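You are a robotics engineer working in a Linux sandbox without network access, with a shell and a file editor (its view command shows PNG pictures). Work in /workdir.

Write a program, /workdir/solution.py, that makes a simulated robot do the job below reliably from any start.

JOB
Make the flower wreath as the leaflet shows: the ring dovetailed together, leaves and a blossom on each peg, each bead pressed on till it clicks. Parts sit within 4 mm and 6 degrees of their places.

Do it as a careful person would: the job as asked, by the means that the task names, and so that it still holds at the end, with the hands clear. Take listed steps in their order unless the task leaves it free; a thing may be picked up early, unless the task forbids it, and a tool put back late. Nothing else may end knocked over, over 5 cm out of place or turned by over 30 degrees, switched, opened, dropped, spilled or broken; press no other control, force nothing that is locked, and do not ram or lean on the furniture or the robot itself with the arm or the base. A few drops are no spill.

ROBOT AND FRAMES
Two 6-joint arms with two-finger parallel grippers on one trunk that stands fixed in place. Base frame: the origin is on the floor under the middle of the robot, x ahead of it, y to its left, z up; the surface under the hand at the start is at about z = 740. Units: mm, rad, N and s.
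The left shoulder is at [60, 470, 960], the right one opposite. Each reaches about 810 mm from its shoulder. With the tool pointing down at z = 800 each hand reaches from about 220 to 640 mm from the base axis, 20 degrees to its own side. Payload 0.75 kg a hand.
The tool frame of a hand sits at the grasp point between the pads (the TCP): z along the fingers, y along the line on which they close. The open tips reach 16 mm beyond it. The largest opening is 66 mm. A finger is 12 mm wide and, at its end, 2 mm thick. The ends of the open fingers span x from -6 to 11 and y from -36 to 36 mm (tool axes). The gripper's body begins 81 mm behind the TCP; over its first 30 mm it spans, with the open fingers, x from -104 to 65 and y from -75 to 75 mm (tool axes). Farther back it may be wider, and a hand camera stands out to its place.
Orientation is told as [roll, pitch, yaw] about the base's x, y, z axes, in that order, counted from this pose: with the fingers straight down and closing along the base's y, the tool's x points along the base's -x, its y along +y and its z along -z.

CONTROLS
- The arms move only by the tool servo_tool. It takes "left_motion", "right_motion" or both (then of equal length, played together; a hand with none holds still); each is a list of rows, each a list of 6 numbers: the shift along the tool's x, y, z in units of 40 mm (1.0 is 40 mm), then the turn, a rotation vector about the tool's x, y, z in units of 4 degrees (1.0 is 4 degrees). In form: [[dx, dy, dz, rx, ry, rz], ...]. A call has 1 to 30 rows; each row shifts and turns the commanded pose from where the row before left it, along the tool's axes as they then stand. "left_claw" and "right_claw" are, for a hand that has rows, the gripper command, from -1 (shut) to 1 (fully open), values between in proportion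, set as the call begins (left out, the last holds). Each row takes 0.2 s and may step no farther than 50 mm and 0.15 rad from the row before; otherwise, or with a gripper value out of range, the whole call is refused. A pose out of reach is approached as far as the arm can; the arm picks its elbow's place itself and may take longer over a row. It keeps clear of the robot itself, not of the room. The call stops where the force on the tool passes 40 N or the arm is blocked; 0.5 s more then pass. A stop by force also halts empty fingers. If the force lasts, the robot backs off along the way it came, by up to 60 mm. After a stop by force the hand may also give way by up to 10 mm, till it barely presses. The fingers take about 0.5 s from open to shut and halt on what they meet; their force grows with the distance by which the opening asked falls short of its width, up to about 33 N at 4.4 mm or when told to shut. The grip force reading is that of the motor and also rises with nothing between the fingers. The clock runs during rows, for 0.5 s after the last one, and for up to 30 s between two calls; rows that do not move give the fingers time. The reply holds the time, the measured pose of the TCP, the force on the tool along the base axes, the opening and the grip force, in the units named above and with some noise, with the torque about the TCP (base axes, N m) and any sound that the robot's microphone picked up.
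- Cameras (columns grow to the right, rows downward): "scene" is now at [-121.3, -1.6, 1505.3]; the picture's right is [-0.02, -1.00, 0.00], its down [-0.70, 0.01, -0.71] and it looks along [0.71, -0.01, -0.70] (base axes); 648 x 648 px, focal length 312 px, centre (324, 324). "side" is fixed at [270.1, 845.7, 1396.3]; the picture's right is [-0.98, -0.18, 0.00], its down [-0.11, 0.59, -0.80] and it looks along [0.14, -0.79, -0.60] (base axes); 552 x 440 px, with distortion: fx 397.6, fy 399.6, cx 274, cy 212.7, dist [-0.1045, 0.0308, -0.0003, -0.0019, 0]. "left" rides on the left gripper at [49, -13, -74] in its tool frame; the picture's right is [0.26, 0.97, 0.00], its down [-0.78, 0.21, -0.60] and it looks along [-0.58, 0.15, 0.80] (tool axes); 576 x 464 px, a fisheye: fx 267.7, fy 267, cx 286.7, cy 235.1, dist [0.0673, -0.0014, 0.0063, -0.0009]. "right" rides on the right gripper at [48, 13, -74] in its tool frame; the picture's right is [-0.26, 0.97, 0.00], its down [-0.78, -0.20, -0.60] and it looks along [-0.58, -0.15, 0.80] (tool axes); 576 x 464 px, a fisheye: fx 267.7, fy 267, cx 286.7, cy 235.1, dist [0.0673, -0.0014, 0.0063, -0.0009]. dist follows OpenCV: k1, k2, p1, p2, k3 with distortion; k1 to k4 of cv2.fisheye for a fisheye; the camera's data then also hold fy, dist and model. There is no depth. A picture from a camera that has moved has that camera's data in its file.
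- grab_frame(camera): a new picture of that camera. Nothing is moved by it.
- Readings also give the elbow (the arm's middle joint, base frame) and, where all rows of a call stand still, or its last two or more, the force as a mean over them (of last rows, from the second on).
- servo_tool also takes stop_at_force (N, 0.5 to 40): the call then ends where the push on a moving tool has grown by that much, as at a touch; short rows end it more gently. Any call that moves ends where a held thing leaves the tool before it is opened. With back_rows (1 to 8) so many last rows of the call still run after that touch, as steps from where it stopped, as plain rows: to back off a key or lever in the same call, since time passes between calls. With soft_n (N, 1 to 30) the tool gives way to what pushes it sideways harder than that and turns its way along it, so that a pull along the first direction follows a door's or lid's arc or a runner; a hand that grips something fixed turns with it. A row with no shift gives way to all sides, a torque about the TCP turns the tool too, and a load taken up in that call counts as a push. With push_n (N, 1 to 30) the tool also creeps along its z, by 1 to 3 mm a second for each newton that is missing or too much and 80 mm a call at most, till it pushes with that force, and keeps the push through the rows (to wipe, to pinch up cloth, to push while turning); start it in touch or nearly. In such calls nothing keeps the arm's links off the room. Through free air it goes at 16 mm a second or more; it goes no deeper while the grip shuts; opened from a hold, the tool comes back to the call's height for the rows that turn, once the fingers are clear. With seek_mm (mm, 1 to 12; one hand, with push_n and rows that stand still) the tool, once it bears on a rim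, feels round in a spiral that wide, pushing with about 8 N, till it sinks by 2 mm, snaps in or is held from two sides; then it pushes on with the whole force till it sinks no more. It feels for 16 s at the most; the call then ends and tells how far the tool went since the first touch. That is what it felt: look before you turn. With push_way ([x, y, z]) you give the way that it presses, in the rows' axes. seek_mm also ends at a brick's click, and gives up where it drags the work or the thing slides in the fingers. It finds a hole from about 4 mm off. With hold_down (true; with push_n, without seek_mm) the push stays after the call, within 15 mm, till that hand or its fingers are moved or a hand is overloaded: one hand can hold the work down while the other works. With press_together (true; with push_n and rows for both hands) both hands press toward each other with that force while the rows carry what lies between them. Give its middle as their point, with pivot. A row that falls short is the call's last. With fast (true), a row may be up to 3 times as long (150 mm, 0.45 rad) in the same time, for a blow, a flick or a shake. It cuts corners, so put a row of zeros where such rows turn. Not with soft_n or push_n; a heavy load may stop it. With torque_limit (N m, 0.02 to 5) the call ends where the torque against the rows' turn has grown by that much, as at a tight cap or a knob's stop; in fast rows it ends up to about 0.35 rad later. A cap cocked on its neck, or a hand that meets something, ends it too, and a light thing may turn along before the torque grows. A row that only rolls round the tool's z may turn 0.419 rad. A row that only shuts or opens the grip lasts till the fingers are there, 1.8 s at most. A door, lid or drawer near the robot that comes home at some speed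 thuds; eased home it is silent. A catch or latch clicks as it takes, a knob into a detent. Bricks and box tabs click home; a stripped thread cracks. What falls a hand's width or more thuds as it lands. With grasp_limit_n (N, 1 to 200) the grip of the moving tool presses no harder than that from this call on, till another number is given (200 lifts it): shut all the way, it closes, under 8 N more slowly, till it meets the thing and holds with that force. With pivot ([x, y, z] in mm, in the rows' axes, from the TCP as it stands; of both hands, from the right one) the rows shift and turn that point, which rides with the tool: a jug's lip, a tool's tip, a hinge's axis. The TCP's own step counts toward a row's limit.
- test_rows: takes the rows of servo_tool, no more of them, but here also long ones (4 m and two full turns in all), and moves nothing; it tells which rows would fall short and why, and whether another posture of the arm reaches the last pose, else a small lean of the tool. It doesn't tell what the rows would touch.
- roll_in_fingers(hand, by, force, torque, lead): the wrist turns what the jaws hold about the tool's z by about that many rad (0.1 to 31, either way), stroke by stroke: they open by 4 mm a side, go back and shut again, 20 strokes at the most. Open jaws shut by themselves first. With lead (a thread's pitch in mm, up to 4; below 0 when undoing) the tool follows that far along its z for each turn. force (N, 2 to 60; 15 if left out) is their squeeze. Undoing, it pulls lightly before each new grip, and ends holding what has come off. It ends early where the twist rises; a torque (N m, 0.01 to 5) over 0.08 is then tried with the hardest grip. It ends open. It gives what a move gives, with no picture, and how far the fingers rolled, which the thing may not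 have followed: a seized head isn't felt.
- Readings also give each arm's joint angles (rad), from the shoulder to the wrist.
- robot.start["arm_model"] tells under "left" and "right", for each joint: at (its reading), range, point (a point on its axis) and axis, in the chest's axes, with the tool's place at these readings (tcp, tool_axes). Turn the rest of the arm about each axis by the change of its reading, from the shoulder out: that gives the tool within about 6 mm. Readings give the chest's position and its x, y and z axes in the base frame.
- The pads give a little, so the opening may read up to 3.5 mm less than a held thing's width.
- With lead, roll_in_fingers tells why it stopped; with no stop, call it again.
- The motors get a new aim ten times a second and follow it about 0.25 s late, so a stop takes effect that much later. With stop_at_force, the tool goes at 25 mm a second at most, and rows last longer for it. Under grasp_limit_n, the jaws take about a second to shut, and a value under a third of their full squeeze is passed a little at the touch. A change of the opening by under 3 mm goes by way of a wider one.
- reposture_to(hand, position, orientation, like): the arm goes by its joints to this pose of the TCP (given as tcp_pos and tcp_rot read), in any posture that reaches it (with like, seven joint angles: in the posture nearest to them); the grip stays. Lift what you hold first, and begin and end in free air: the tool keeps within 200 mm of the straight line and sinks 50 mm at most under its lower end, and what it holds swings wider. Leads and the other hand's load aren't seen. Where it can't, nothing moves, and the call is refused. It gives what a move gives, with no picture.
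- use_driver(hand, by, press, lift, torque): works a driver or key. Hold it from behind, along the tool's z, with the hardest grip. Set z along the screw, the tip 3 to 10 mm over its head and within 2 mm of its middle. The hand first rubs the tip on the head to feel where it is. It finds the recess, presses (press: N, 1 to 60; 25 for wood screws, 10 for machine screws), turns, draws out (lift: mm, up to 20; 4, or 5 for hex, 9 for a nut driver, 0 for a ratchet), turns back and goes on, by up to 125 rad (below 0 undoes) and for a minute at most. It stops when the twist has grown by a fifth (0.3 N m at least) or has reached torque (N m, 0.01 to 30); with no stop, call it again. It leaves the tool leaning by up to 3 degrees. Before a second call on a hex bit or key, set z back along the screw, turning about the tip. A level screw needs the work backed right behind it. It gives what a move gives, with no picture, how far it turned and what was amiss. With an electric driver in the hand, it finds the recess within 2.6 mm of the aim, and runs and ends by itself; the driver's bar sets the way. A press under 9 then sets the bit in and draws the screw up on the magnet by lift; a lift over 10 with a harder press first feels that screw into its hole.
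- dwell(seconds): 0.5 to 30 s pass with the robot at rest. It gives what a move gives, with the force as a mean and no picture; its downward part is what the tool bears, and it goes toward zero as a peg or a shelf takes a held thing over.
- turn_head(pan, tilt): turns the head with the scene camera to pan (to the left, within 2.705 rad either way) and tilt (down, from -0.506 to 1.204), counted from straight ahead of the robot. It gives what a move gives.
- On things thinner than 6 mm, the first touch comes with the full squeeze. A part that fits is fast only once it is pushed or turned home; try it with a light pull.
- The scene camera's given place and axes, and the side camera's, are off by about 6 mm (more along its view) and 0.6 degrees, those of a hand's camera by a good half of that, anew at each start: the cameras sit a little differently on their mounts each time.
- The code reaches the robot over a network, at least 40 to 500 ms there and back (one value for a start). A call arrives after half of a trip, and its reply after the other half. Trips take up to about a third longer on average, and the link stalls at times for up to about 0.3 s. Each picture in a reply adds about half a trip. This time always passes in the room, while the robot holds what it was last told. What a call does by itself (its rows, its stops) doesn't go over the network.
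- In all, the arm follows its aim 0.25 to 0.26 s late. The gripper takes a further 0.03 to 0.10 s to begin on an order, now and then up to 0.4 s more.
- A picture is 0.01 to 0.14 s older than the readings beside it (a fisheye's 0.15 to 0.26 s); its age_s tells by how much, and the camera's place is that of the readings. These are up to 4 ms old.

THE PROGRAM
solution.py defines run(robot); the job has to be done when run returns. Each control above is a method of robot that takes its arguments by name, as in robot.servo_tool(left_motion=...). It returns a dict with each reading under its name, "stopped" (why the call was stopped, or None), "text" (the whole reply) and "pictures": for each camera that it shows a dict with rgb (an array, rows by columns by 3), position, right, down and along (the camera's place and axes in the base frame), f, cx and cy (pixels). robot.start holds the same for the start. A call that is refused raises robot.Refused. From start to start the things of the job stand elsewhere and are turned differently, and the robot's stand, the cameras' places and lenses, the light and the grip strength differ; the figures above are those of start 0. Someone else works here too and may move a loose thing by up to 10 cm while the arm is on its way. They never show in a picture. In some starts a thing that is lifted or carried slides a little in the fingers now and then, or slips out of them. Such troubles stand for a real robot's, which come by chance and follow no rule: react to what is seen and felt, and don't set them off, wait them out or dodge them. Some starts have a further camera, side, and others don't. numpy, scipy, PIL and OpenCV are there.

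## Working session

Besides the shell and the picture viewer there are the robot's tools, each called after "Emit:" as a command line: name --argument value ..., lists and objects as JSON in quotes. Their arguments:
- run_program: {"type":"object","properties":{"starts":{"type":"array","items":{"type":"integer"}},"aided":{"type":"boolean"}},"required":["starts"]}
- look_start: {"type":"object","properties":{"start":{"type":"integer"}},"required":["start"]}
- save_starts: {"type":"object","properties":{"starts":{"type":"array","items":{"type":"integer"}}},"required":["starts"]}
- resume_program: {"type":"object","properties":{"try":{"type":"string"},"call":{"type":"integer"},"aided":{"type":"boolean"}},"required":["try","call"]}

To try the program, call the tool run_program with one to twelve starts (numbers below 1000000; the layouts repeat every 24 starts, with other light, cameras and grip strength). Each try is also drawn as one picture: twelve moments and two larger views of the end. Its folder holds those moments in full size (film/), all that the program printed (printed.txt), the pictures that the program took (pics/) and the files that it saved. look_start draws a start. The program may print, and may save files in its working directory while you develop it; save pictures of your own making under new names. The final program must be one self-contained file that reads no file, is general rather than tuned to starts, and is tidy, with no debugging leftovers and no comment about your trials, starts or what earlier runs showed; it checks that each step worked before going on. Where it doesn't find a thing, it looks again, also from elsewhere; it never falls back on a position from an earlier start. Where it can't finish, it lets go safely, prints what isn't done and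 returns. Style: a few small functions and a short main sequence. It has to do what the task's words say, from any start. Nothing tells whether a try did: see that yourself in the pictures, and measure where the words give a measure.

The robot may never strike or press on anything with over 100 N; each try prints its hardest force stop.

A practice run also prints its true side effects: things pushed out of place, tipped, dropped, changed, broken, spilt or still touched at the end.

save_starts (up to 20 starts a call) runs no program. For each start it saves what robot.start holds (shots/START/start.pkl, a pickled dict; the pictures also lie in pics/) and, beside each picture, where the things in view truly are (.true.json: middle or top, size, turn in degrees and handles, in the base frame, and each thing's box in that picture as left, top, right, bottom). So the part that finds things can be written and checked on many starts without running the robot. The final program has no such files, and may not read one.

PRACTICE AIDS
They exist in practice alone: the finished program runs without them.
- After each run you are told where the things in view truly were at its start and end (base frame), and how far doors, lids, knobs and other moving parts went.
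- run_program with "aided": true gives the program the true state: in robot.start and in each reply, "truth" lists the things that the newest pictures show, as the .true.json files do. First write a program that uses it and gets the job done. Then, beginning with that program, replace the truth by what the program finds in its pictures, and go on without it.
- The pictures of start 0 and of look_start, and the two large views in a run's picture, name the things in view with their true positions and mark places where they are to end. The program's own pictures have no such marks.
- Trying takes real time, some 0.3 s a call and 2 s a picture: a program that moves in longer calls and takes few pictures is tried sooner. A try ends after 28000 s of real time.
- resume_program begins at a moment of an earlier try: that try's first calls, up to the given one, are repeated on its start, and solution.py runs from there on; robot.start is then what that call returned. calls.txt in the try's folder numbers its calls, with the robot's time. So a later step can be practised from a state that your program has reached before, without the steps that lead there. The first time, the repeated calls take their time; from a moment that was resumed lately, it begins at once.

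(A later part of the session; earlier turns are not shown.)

View /workdir/tmp/m.png

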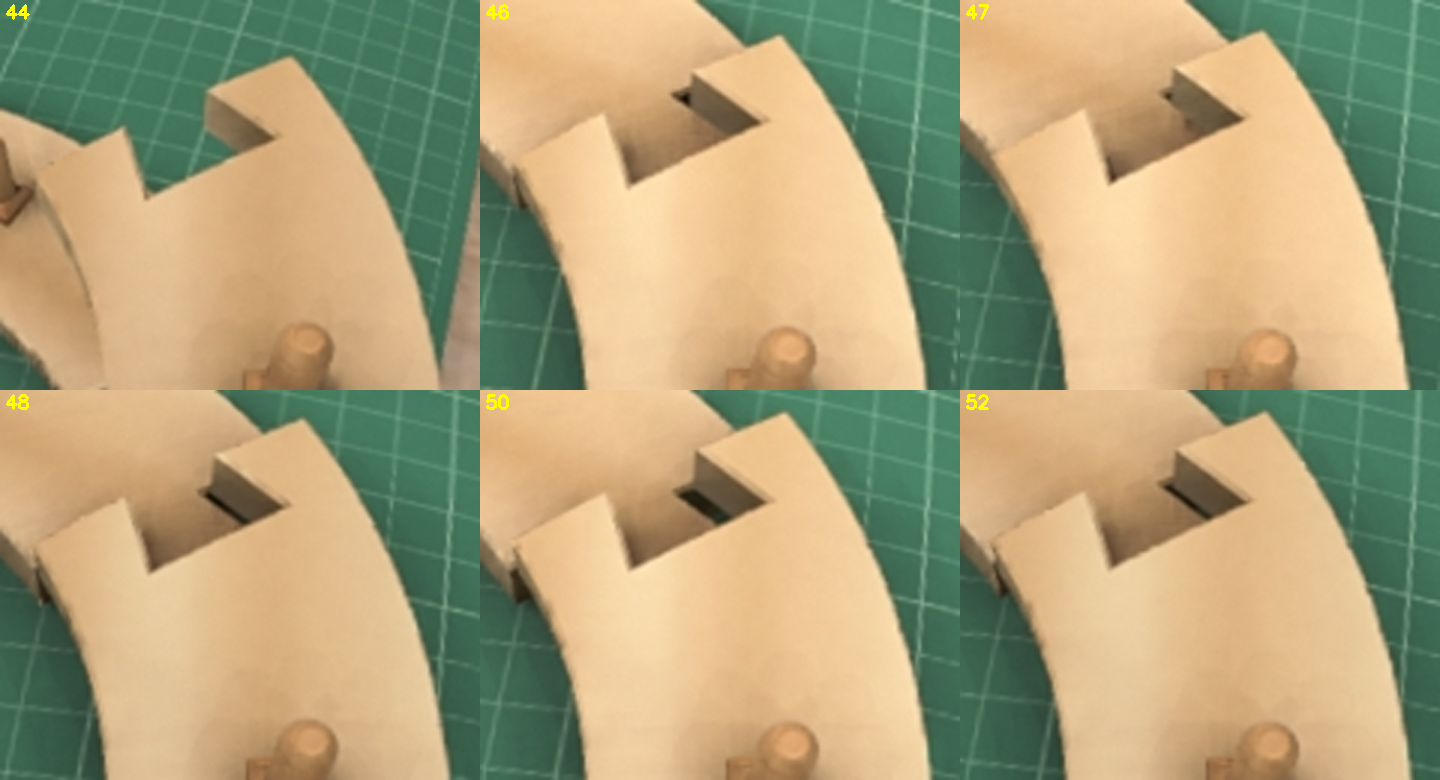

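```bash
cd /workdir && wc -l src/*.py && cat dev/sub.py
```

```text
  106 src/a_geometry.py
  157 src/b_parts.py
  232 src/c_vision.py
  241 src/d_arms.py
  372 src/e_world.py
  224 src/f_plan.py
  284 src/g_skills.py
  145 src/h_main.py
 1761 total
def sub(f,a,b):
    import glob
    f=glob.glob('/workdir/src/'+f+'*.py')[0] if len(f)==1 else '/workdir/'+f
    s=open(f).read();assert s.count(a)==1,(f,s.count(a),a);open(f,'w').write(s.replace(a,b))
def redef(f,name,new):
    """replaces a def (top level or method) by new text"""
    import glob,ast
    f=glob.glob('/workdir/src/'+f+'*.py')[0];L=open(f).read().split('\n')
    n=[x for x in ast.walk(ast.parse('\n'.join(L))) if isinstance(x,(ast.FunctionDef,ast.ClassDef)) and x.name==name];assert len(n)==1,(name,len(n))
    a,b=n[0].lineno-1,n[0].end_lineno
    if not new.strip():
        while b<len(L) and not L[b].strip(): b+=1
    L[a:b]=new.strip('\n').split('\n') if new.strip() else [];open(f,'w').write('\n'.join(L).rstrip('\n')+'\n')
```

```bash
cd /workdir && cat src/d_arms.py
```

```text
# --------------------------------------------------------------------------------- arms

UPPER_ARM, FOREARM, WRIST = np.array([59.55, 0, 300]), 300, 199.75
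STRAIGHT = np.arctan2(UPPER_ARM[0], UPPER_ARM[2])
DOWN = np.diag([-1.0, 1, -1, 1])
TIPS = pose((4.3, 0, 15.55))
LOWEST, HIGHEST = np.array([(-1.5, -0.8, 0.42, -2.9, 0.35, -2.9), (1.5, 1.19, 2.7, 2.9, 2.1, 2.9)])
SPARE = np.array([0.3, 0.03, 0.12, 0.13, 0.08, 0.13])
STIFFNESS = np.array([43, 265, 227, 78, 37, 10]) * 1e3  # N mm per rad
HOUSING_ENDS, BODY_FRONT = np.array([(-112, 0, -115), (75, 0, -90)]), 182


class Trouble(Exception):
    """A step did not work out."""


def chain(q):
    """The tool's pose, seen from the shoulder, at these joint angles."""
    return (about("z", q[0]) @ about("y", q[1]) @ pose(UPPER_ARM, (0, q[2], 0)) @ about("z", q[3])
            @ pose(FOREARM * UP, (0, q[4], 0)) @ pose(WRIST * UP, q[5] * UP))


def unchain(T):
    """The joint angles for one pose of the tool or for many."""
    x, y, z = (T[..., :3, 3] - WRIST * T[..., :3, 2]).T
    upper = norm(UPPER_ARM)
    bend = np.arccos(np.clip((x * x + y * y + z * z - upper ** 2 - FOREARM ** 2) / (2 * upper * FOREARM), -1, 1))
    swing = np.arctan2(y, x)
    lean = np.arctan2(np.hypot(x, y), z) - np.arctan2(FOREARM * np.sin(bend), upper + FOREARM * np.cos(bend))
    along = at_height(polar(np.sin(lean + bend), swing), 0) + np.multiply.outer(np.cos(lean + bend), UP)
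    across = at_height(polar(1, swing + pi / 2), 0)
    R = np.stack([np.cross(across, along), across, along], -2) @ T[..., :3, :3]
    return np.stack([swing, lean - STRAIGHT, bend + STRAIGHT, np.arctan2(R[..., 1, 2], R[..., 0, 2]),
                     tilt_of(R), np.arctan2(R[..., 2, 1], -R[..., 2, 0])], -1)


def loads(q):
    """The part of its greatest load that each joint bears."""
    _, shoulder, elbow, roll, wrist, _ = q.T
    out, up = np.sin(shoulder + elbow), np.cos(shoulder + elbow)
    return np.stack([0 * out, np.sin(shoulder + STRAIGHT), out, out * np.sin(roll) * np.sin(wrist),
                     out * np.cos(roll) * np.cos(wrist) + up * np.sin(wrist), 0 * out], -1)


def friction(q):
    """By how much the command leads each joint when that turns backward, and when forward."""
    middle = np.array([0, -16 - 16 * loads(q)[1], -4, -0.5, 0, 0])
    play = np.array([2.9, 16 + 5 * loads(q)[1], 6, 2.3, 3.7, 3.4])
    return np.array([middle - play, middle + play]) / 1000


def both_fingers(points, opening):
    return [(points + (0, opening / 2, 0)) * (1, side, 1) for side in (1, -1)]


class Head:
    """The scene camera and the errors of its given pose."""

    def __init__(self, robot, belief):
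        self.robot, self.errors, self.cast, self.read = robot, np.zeros(6), np.zeros(2), None
        belief.add(self, spread(6, 10, 0.7, 0.7))

    def correct(self, change):
        self.errors += change

    def eye(self):
        return stepped(self.read, self.errors)

    def slopes(self):
        return np.eye(6)

    def view(self):
        picture = self.robot.grab_frame(camera="scene")["pictures"]["scene"]
        self.read = camera_pose(picture)
        return View(picture, self.eye(), self.cast)


class Arm:
    """An arm with its camera. The hand's frame lies between the finger tips.

    The errors are six each of: joint offsets, sag, base pose, hand pose, and a rest that
    changes with the posture.
    """
    REST = spread(0.9, 0.9, 0.25, 0.25)
    DOUBT = np.diag(np.r_[[0.06 ** 2] * 6, [0.02 ** 2] * 6, np.diag(spread(5, 5, 0.5, 0.5)),
                          np.diag(spread(1.5, 1.5, 0.4, 0.4)), np.diag(REST)])

    def __init__(self, robot, belief, side):
        self.robot, self.belief, self.side, self.sign = robot, belief, side, 1 if side == "left" else -1
        self.shoulder = pose((60, 470 * self.sign, 960))
        self.errors, self.cast, self.held, self.parked = np.zeros(30), np.zeros(2), None, False
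        belief.add(self, self.DOUBT)
        tool = self.tool_in(robot.start)
        self.given_mount = inv(tool) @ camera_pose(robot.start["pictures"][side])
        self.mount = inv(TIPS) @ self.given_mount
        self.q = self.command = unchain(inv(self.shoulder) @ tool)
        self.trim, self.opening = np.zeros((2, 6)), robot.start[side + "_gripper_width"]

    def call(self, control, **arguments):
        try:
            return getattr(self.robot, control)(**arguments)
        except self.robot.Refused as refusal:
            raise Trouble(f"the {self.side} arm refuses: {refusal}") from None

    def correct(self, change):
        self.errors += change

    def hand(self, q=None, errors=None):
        """The hand's true pose at these joint readings."""
        q = self.q if q is None else q
        offset, sag, base, tool, rest = (self.errors if errors is None else errors).reshape(5, 6)
        return stepped(stepped(self.shoulder, base) @ chain(q + offset + sag * loads(q)) @ TIPS, tool + rest)

    def joints_for(self, hands):
        offset, sag, base, tool, rest = self.errors.reshape(5, 6)
        q = unchain(inv(stepped(self.shoulder, base)) @ hands @ inv(stepped(TIPS, tool + rest))) - offset
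        return q - sag * loads(q - sag * loads(q))

    def strain(self, hands):
        """How awkward these poses are for the arm; infinite where it does not reach."""
        q = self.joints_for(hands)
        q[:, 2] += min(0, self.errors[2] + self.errors[8] + 0.05)
        room = np.minimum(q - LOWEST, HIGHEST - q)
        nearness = np.exp(-room.clip(0) / (0.1, 0.05, 0.3, 0.15, 0.15, 0.15))
        clear = apply(hands, HOUSING_ENDS)[..., 0].min(1) > BODY_FRONT
        return np.where(clear & (room.min(1) > 0), nearness @ (1, 2, 5, 1, 2, 1), np.inf)

    def reaches(self, hand):
        q = self.joints_for(hand)
        return (q > LOWEST - SPARE).all() and (q < HIGHEST + SPARE).all()

    def eye(self):
        return self.hand() @ self.mount

    def slopes(self):
        """The camera's step for a unit of each error."""
        hand = self.hand()
        steps = [step_to(hand, self.hand(errors=self.errors + change)) for change in 1e-3 * np.eye(30)]
        return adjoint(inv(self.mount)) @ np.transpose(steps) * 1e3

    def learn_hand(self, step, covariance):
        """The hand truly lies about this step from where it is thought to be."""
        weight = inv(covariance)
        self.belief.learn(self.belief.rows((self, adjoint(self.mount) @ self.slopes())), weight, weight @ step)

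    def tool_in(self, reply):
        roll, pitch, yaw = reply[self.side + "_tcp_rot"]
        return pose(reply[self.side + "_tcp_pos"], yaw * UP) @ about("y", pitch) @ about("x", roll) @ DOWN

    def note(self, tool):
        """Takes in a new reading of the tool's pose."""
        q = unchain(inv(self.shoulder) @ tool)
        kept = np.exp(-norm(q - self.q) / 0.8)
        self.errors[24:] *= kept
        self.belief.fade(self.span[24:], kept, self.REST)
        self.q = q

    def view(self):
        picture = self.robot.grab_frame(camera=self.side)["pictures"][self.side]
        self.note(camera_pose(picture) @ inv(self.given_mount))
        return View(picture, self.eye(), self.cast)

    def hide_hand(self, view):
        view.blind[int(0.86 * len(view.blind)):] = 1
        for points in both_fingers(FINGER, self.opening) + both_fingers(KNUCKLE, self.opening):
            between = np.vstack([np.linspace(a, b, 6) for a, b in itertools.combinations(points, 2)])
            hull = cv2.convexHull(np.int32(view.pixels(between, self.hand())))
            cv2.fillPoly(view.blind, [hull], 1)
            cv2.polylines(view.blind, [hull], True, 1, 5)

    def find_fingers(self, view):
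        """Measures how the camera sits on the hand, from where it shows the finger tips."""
        tips, hand = [Lump(points, "black") for points in both_fingers(TIP, self.opening)], self.hand()
        prior = adjoint(self.mount) @ spread(3, 3, 0.35, 0.35) @ adjoint(self.mount).T
        guesses = [hand @ pose((x, y, 0)) for x in range(-12, 13, 3) for y in range(-9, 10, 3)]
        fit = max((Fit(view, tips, hand, prior, guess=guess) for guess in guesses), key=lambda fit: fit.hits)
        if fit.share > 0.45:
            self.mount = inv(fit.T) @ view.T
        return fit.share > 0.45

    def reposture(self, q):
        """Goes by the joints through free air. The commanded pose is known afresh after that."""
        tool = self.shoulder @ chain(q)
        R = tool @ DOWN
        angles = [np.arctan2(R[2, 1], R[2, 2]), -np.arcsin(R[2, 0]), yaw_of(R)]
        like = np.insert(q * (-self.sign, 1, 1, -self.sign, 1, -self.sign), 2, 0)
        self.call("reposture_to", hand=self.side, position=tool[:3, 3].tolist(),
                  orientation=np.array(angles).tolist(), like=like.tolist())
        self.command = q
        self.send([q])

    def send(self, commands, opening=None):
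        """Plays these commanded joint angles, one a row, and listens for the click of a held bead."""
        claw = {} if opening is None else {self.side + "_claw": float(np.clip(opening / 33 - 1, -1, 1))}
        self.parked = False
        for first in range(0, len(commands), 30):
            poses = [chain(q) for q in [self.command, *commands[first:first + 30]]]
            rows = [step_to(a, b) / np.repeat([40, radians(4)], 3) for a, b in zip(poses, poses[1:])]
            reply = self.call("servo_tool", **{self.side + "_motion": np.array(rows).tolist()}, **claw)
            self.command, self.opening = commands[:first + 30][-1], reply[self.side + "_gripper_width"]
            self.note(self.tool_in(reply))
            if self.held and self.held.kind == "bead" and "click" in reply["text"]:
                self.held.clicked = True
            if reply["stopped"] or "out of reach" in reply["text"]:
                self.command = self.q
                raise Trouble(f"the {self.side} arm stopped: {reply['stopped'] or 'out of reach'}")

    def follow(self, path, opening=None, rest=2, free=True):
        """Goes through these joint readings, with the command ahead of each joint by its friction.

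        What a move through free air falls short by goes into the friction's trim.
        """
        rows, reached = [self.command], self.q
        for q in np.clip(path, LOWEST - SPARE, HIGHEST + SPARE):
            backward, forward = friction(q) + self.trim
            way = np.tanh((q - reached) / 0.0007)
            command = q + (forward + backward + way * (forward - backward)) / 2
            step = step_to(chain(rows[-1]), chain(command))
            count = 1 + int(max(norm(step[:3]) / 45, norm(step[3:]) / 0.135))
            rows.extend(np.linspace(rows[-1], command, count + 1)[1:])
            reached = np.clip(reached, command - forward, command - backward)
        self.send(rows[1:] + rows[-1:] * rest, opening)
        if free:
            self.trim += (0.15 + np.outer((-0.05, 0.05), way)) * (abs(way) > 0.9) * np.clip(q - self.q, -0.006, 0.006)
            self.trim -= 0.02 * (self.trim - self.trim.mean(0))

    def glide(self, hand, pace=15, **options):
        """Moves the hand in a straight line, by pace mm a row."""
        start = self.hand()
        step = step_to(start, hand)
        shares = np.linspace(0, 1, 2 + int(max(norm(step[:3]), 200 * norm(step[3:])) / pace))[1:]
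        self.follow([self.joints_for(stepped(start, step * share)) for share in shares], **options)

    def lead_per_newton(self):
        """How far each joint's command must lead for the hand to press straight down with 1 N."""
        levers = [self.hand(self.q + change)[2, 3] - self.hand()[2, 3] for change in 1e-3 * np.eye(6)]
        return -1e3 * np.array(levers) / STIFFNESS

    def grip(self, opening):
        """Moves the fingers alone."""
        self.send([self.command] * 3, opening)
```

```bash
cd /workdir && cat src/g_skills.py
```

```text
# ----------------------------------------------------------------------------- handling

CARRY_HEIGHT = TABLE + 62


def headroom(world, arm, hand):
    """How far hand and load are above the height at which they pass over everything."""
    points = hand_points(60)
    if arm.held:
        points = np.vstack([points, apply(arm.held.T, at_height(arm.held.solids[0].rim, 0))])
    points = apply(hand, points)
    room = (points[:, 2] - CARRY_HEIGHT).min()
    for leaflet in world.of_kind("leaflet"):
        local = apply(inv(leaflet.T), points)
        room = min(room, (2 * local[:, 2] - 30 + 4 * np.maximum(0, abs(local[:, 1]) - 235)).min())
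    return room


def travel(world, arm, hand, opening=None):
    """Goes up, over everything, and down to this pose or as near over it as is safe."""
    lack = -headroom(world, arm, arm.hand())
    start = arm.joints_for(raised(arm.hand(), max(0, lack)))
    end = np.clip(arm.joints_for(raised(hand, max(0, -headroom(world, arm, hand)))), LOWEST - SPARE, HIGHEST + SPARE)
    path = list(np.linspace(arm.q, start, 2 + int(lack / 20))[1:]) if lack > 5 else []
    for q in np.linspace(start, end, 2 + int(norm((end - start) * (14, 12, 10, 6, 8, 8))))[1:]:
        for _ in range(2):
            q[1] += min(0, headroom(world, arm, arm.hand(q))) / norm(chain(q)[:2, 3])
        path.append(q)
    arm.follow(path, opening, rest=3)


def park(world, arm):
    """Takes the arm out to its own side, clear of the other arm and of the head's view."""
    if not arm.parked:
        hand = pose((330, 620 * arm.sign, 990)) @ DOWN
        if arm.hand()[2, 3] < 950:
            travel(world, arm, hand, 66)
        arm.reposture(arm.joints_for(hand))
        arm.parked = True


def make_way(world, arm):
    for other in world.arms:
        if other is not arm:
            park(world, other)


def viewpoint(arm, at, distance, heading):
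    """A hand pose that shows the point well, turned as near to the heading as the arm allows."""
    turns = list(itertools.product(np.arange(-pi, pi, pi / 12), (-0.6, -0.3, 0, 0.3, 0.6, 0.9)))
    hands = np.array([pose(at, (heading + yaw) * UP) @ about("y", lean) for yaw, lean in turns])
    hands = hands @ DOWN @ pose((0.25 * distance - 20, 0, -distance))
    costs = arm.strain(hands) + [abs(yaw) + abs(lean - 0.15) + 8 * max(0, -lean) for yaw, lean in turns]
    if np.isfinite(costs.min()):
        return hands[costs.argmin()]
    return viewpoint(arm, 0.9 * at + 0.1 * np.array([450, 350 * arm.sign, TABLE]), distance, heading)


def inspect(world, at, distance, heading=0.0, arm=None):
    """Brings the camera of this arm, or else of the nearer one, over a point. Gives that arm."""
    arm = arm or min(world.arms, key=lambda arm: norm(at - arm.shoulder[:3, 3]) + 100 * arm.parked)
    make_way(world, arm)
    travel(world, arm, viewpoint(arm, at, distance, heading), 66)
    return arm


def get_bearings(world, arm):
    """Looks over the arm's side of the table, which also shows the errors of its readings."""
    mat, tray = world.of_kind("mat")[0], max(world.of_kind("tray"), key=lambda tray: arm.sign * tray.at[1])
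    for heading in (0, 0.6, -0.6):
        inspect(world, apply(tray.T, (-20, -110 * arm.sign, 10)), 210, heading, arm)
        if world.anchor(arm):
            break
    else:
        raise Trouble(f"the {arm.side} camera shows nothing known")
    for board, at, heading in ((tray, (-60, 110), 1.5), (tray, (110, 100), 0.3), (tray, (110, -90), -1.5),
                               (mat, (90, 40), -0.7), (mat, (-70, 30), -2)):
        world.look(inspect(world, apply(board.T, (at[0], at[1] * arm.sign, 10)), 120, heading * arm.sign, arm))


def offset(arm, hand, points=((0, 0, 0),)):
    """How far these points of the hand lie beside and above their places in the pose given."""
    off = apply(arm.hand(), points) - apply(hand, points)
    return norm(off[:, :2], axis=1).max(), off[:, 2].mean()


def line_up(arm, hand, tolerance, points=((0, 0, 0),), free=True):
    """Comes down toward the pose in small steps, until the points are within the tolerance sideways."""
    lead = np.zeros(3)
    for turn in range(9):
        beside, above = offset(arm, hand, points)
        if beside < tolerance * (1 + turn / 12) and -1.5 < above < 2.5:
            break
        if turn > 1 or turn and not free:
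            lead += 0.5 * (apply(hand, points) - apply(arm.hand(), points)).mean(0).clip(-2, 2) * (1, 1, 0)
        arm.glide(pose(lead) @ raised(hand, 0.4 * above if above > -1.5 else 2), pace=6, rest=1, free=free)
    return pose(lead)


def sink(arm, hand, slack=0.6, press=3):
    """Lowers the hand to the pose, aiming up to press mm deeper if it stays short. Gives the height left."""
    for extra in np.arange(0, press + 0.1, 1.5):
        arm.glide(raised(hand, -extra), pace=8, free=False)
        if offset(arm, hand)[1] < slack:
            break
    return offset(arm, hand)[1]


def grasp(world, move):
    """Closes the fingers on the thing."""
    _, arm, thing, hold, width, _ = move
    if not np.isfinite(move.cost):
        thing.failures += 1
        raise Trouble(f"no hand can get at a {thing.kind}")
    planned, gape = thing.T @ hold, width + 2 * FINGER_GAP

    def confirm():
        world.expect(arm, thing)
        if norm(step_to(planned, thing.T @ hold) * np.repeat([1, max(thing.size, 20)], 3)) > 8:
            raise Trouble(f"the {thing.kind} lies otherwise than planned")

    make_way(world, arm)
    travel(world, arm, planned, 66)
    confirm()
    arm.glide(raised(thing.T @ hold, 20), opening=max(gape, 40))
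    confirm()
    arm.glide(raised(thing.T @ hold, 12), opening=gape, rest=0)
    line_up(arm, raised(thing.T @ hold, 6), 1.5)
    if sink(arm, thing.T @ hold) < 2.5:
        arm.grip(0)
        if 0.65 * width - 2.5 < arm.opening < width + 4:
            return world.attach(thing, arm)
        arm.grip(gape)
    thing.failures += 1
    world.shake([thing], SHOVE / 10)
    raise Trouble(f"the grasp of the {thing.kind} failed")


def pick(world, move):
    grasp(world, move)
    move.arm.glide(raised(move.arm.hand(), 25), pace=8, rest=0)


def let_go(world, arm, goal):
    """Opens the fingers a little, draws the hand up and looks how the thing has come to rest."""
    thing = arm.held
    world.jolt()
    world.detach(arm)
    world.shake([thing], spread(1.5, 2, 3, 3))
    arm.grip(arm.opening + 2 * FINGER_GAP + 2)
    arm.glide(raised(arm.hand(), 30), pace=10, rest=0)
    arm.glide(raised(arm.hand(), 20), opening=66)
    world.expect(arm, thing)
    if thing.kind != "bead" and abs(thing.at[2] - goal[2, 3]) < 2.2 and tilt_of(thing.T) < 0.04:
        world.level(thing, goal[2, 3])


def hover(world, arm, goal, height, anchor, ahead=0.0):
    """Carries the held thing to this height over its goal, which the anchor gives.

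    It measures on the way, first from so many mm farther toward the camera's side.
    """
    thing = arm.held
    hand = raised(goal(), height) @ inv(thing.T)
    travel(world, arm, pose(ahead * hand[:3, 0] * (1, 1, 0)) @ hand)
    world.shake([thing], spread(0.5, 0.5, 1, 1))
    seen = world.expect(arm, thing)
    if not arm.reaches(goal() @ inv(thing.T)):
        raise Trouble(f"the {thing.kind} is held so that its place is out of reach")
    arm.glide(raised(goal(), height) @ inv(thing.T))
    if (seen | world.look(arm, thing)).isdisjoint(world.wreath.values()):
        world.miss(anchor)


def set_down(world, arm, goal):
    """Puts the held thing on a free spot."""
    thing, planned = arm.held, goal @ inv(arm.held.T)
    travel(world, arm, planned)
    world.look(arm, thing)
    hand = goal @ inv(thing.T) if arm.reaches(goal @ inv(thing.T)) else planned
    arm.glide(raised(hand, 12), rest=0)
    line_up(arm, raised(hand, 5), 2.5)
    sink(arm, hand, 1)
    let_go(world, arm, goal)


def lay_down(world, move):
    pick(world, move)
    set_down(world, move.arm, move.goal)


def rise(arm, height):
    """Lifts the hand off what it touches, by about this much."""
    start = arm.hand()
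    for extra in (1, 3, 5):
        arm.glide(raised(start, height + extra), free=False)
        if offset(arm, start)[1] > height - 1.5:
            break


def engage(world, arm, seat, entry, tolerance, points=((0, 0, 0),), free=True):
    """Gets these points of the held thing into what takes them, entry mm over their seat.

    A miss may swing the thing between the fingers. It swings back as it is seated, so the
    hand does not make up for that.
    """
    thing, first = arm.held, arm.held.T

    def target():
        held = apply(thing.T, points)
        swing = step_to(np.eye(4), thing.T @ inv(first))[4].clip(-0.08, 0.08)
        return seat() @ inv(thing.T) @ pose(held.mean(0), (0, swing, 0)) @ pose(-held.mean(0)), held

    for turn in range(10):
        hand, held = target()
        hand = pose(at_height(polar(tolerance * np.sqrt(max(0, turn - 1) / 2), 2.4 * turn), 0)) @ hand
        if not arm.reaches(hand):
            break
        hand = line_up(arm, raised(hand, entry + 3), tolerance, held, free) @ raised(hand, entry - 3.5)
        for _ in range(2):
            sink(arm, hand, 1.3, 1.5)
            world.jolt()
            world.look(arm, thing)
            beside, above = offset(arm, *target())
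            if above < entry - 2.2 and beside < 4:
                return
            if above > entry - 0.8 or beside > 4:
                break
            hand = raised(target()[0], entry - 5)
        rise(arm, max(3, entry + 4.5 - above))
        world.look(arm, thing)
    raise Trouble(f"the {thing.kind} does not go in")


def dovetail(world, arm, k):
    """Drops a segment into the joints of its neighbours, the one before the camera first."""
    thing, ring = arm.held, world.ring()
    ways = sorted((way for way in (-1, 1) if (k + way) % 6 in ring), key=lambda way: -apply(thing.T, joint(way))[0, 0])

    def seat(way, dip):
        asked = flat(ring[(k + way) % 6].T @ round_ring(-way * pi / 3), MAT)
        T = gap_in(ring, k) @ about("x", -way * dip * (len(ways) - 1))
        return pose((apply(asked, joint(way)) - apply(T, joint(way))).mean(0)) @ T

    ahead = np.clip(apply(thing.T, joint(ways[0]))[:, 0].mean() - 15, 0, 30)
    hover(world, arm, lambda: seat(ways[0], 0.07), 18, ring[(k + ways[0]) % 6], ahead)
    out = ways
    for _ in range(4):
        engage(world, arm, lambda: seat(out[0], 0.07 if out == ways else -0.07), 9, 0.5, joint(out[0]), free=out == ways)
        out = [way for way in ways if apply(thing.pose, joint(way))[:, 2].mean() > MAT + 7]
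        if not out:
            break
    sink(arm, gap_in(ring, k) @ inv(thing.T), 1.5)
    let_go(world, arm, gap_in(ring, k))


def thread(world, arm, k, spin):
    """Slips a leaf spray, a blossom or a bead over a peg."""
    thing, segment = arm.held, world.ring()[k]
    entry = PEG_TOP - spin[2, 3] - thing.solids[0].low

    def seat():
        return flat(segment.T, MAT) @ spin

    hover(world, arm, seat, entry + 8, segment)
    engage(world, arm, seat, entry - 1, 0.9)
    hand = seat() @ inv(thing.T)
    if thing.kind == "bead":
        sink(arm, hand, press=0)
        press_home(world, arm)
    else:
        sink(arm, line_up(arm, raised(hand, 5), 0.8, thing.T[None, :3, 3], free=False) @ hand, 1.2)
    let_go(world, arm, seat())


def press_home(world, arm):
    """Bears down on the held bead, harder and harder, until it clicks."""
    start, lead = arm.joints_for(raised(arm.hand(), -2)), arm.lead_per_newton()
    for force in range(3, 34, 3):
        if not arm.held.clicked:
            arm.follow([start + (force - 1.5) * lead, start + force * lead], free=False)
    arm.follow([arm.q], free=False)
    world.jolt()
    world.look(arm, arm.held)
```

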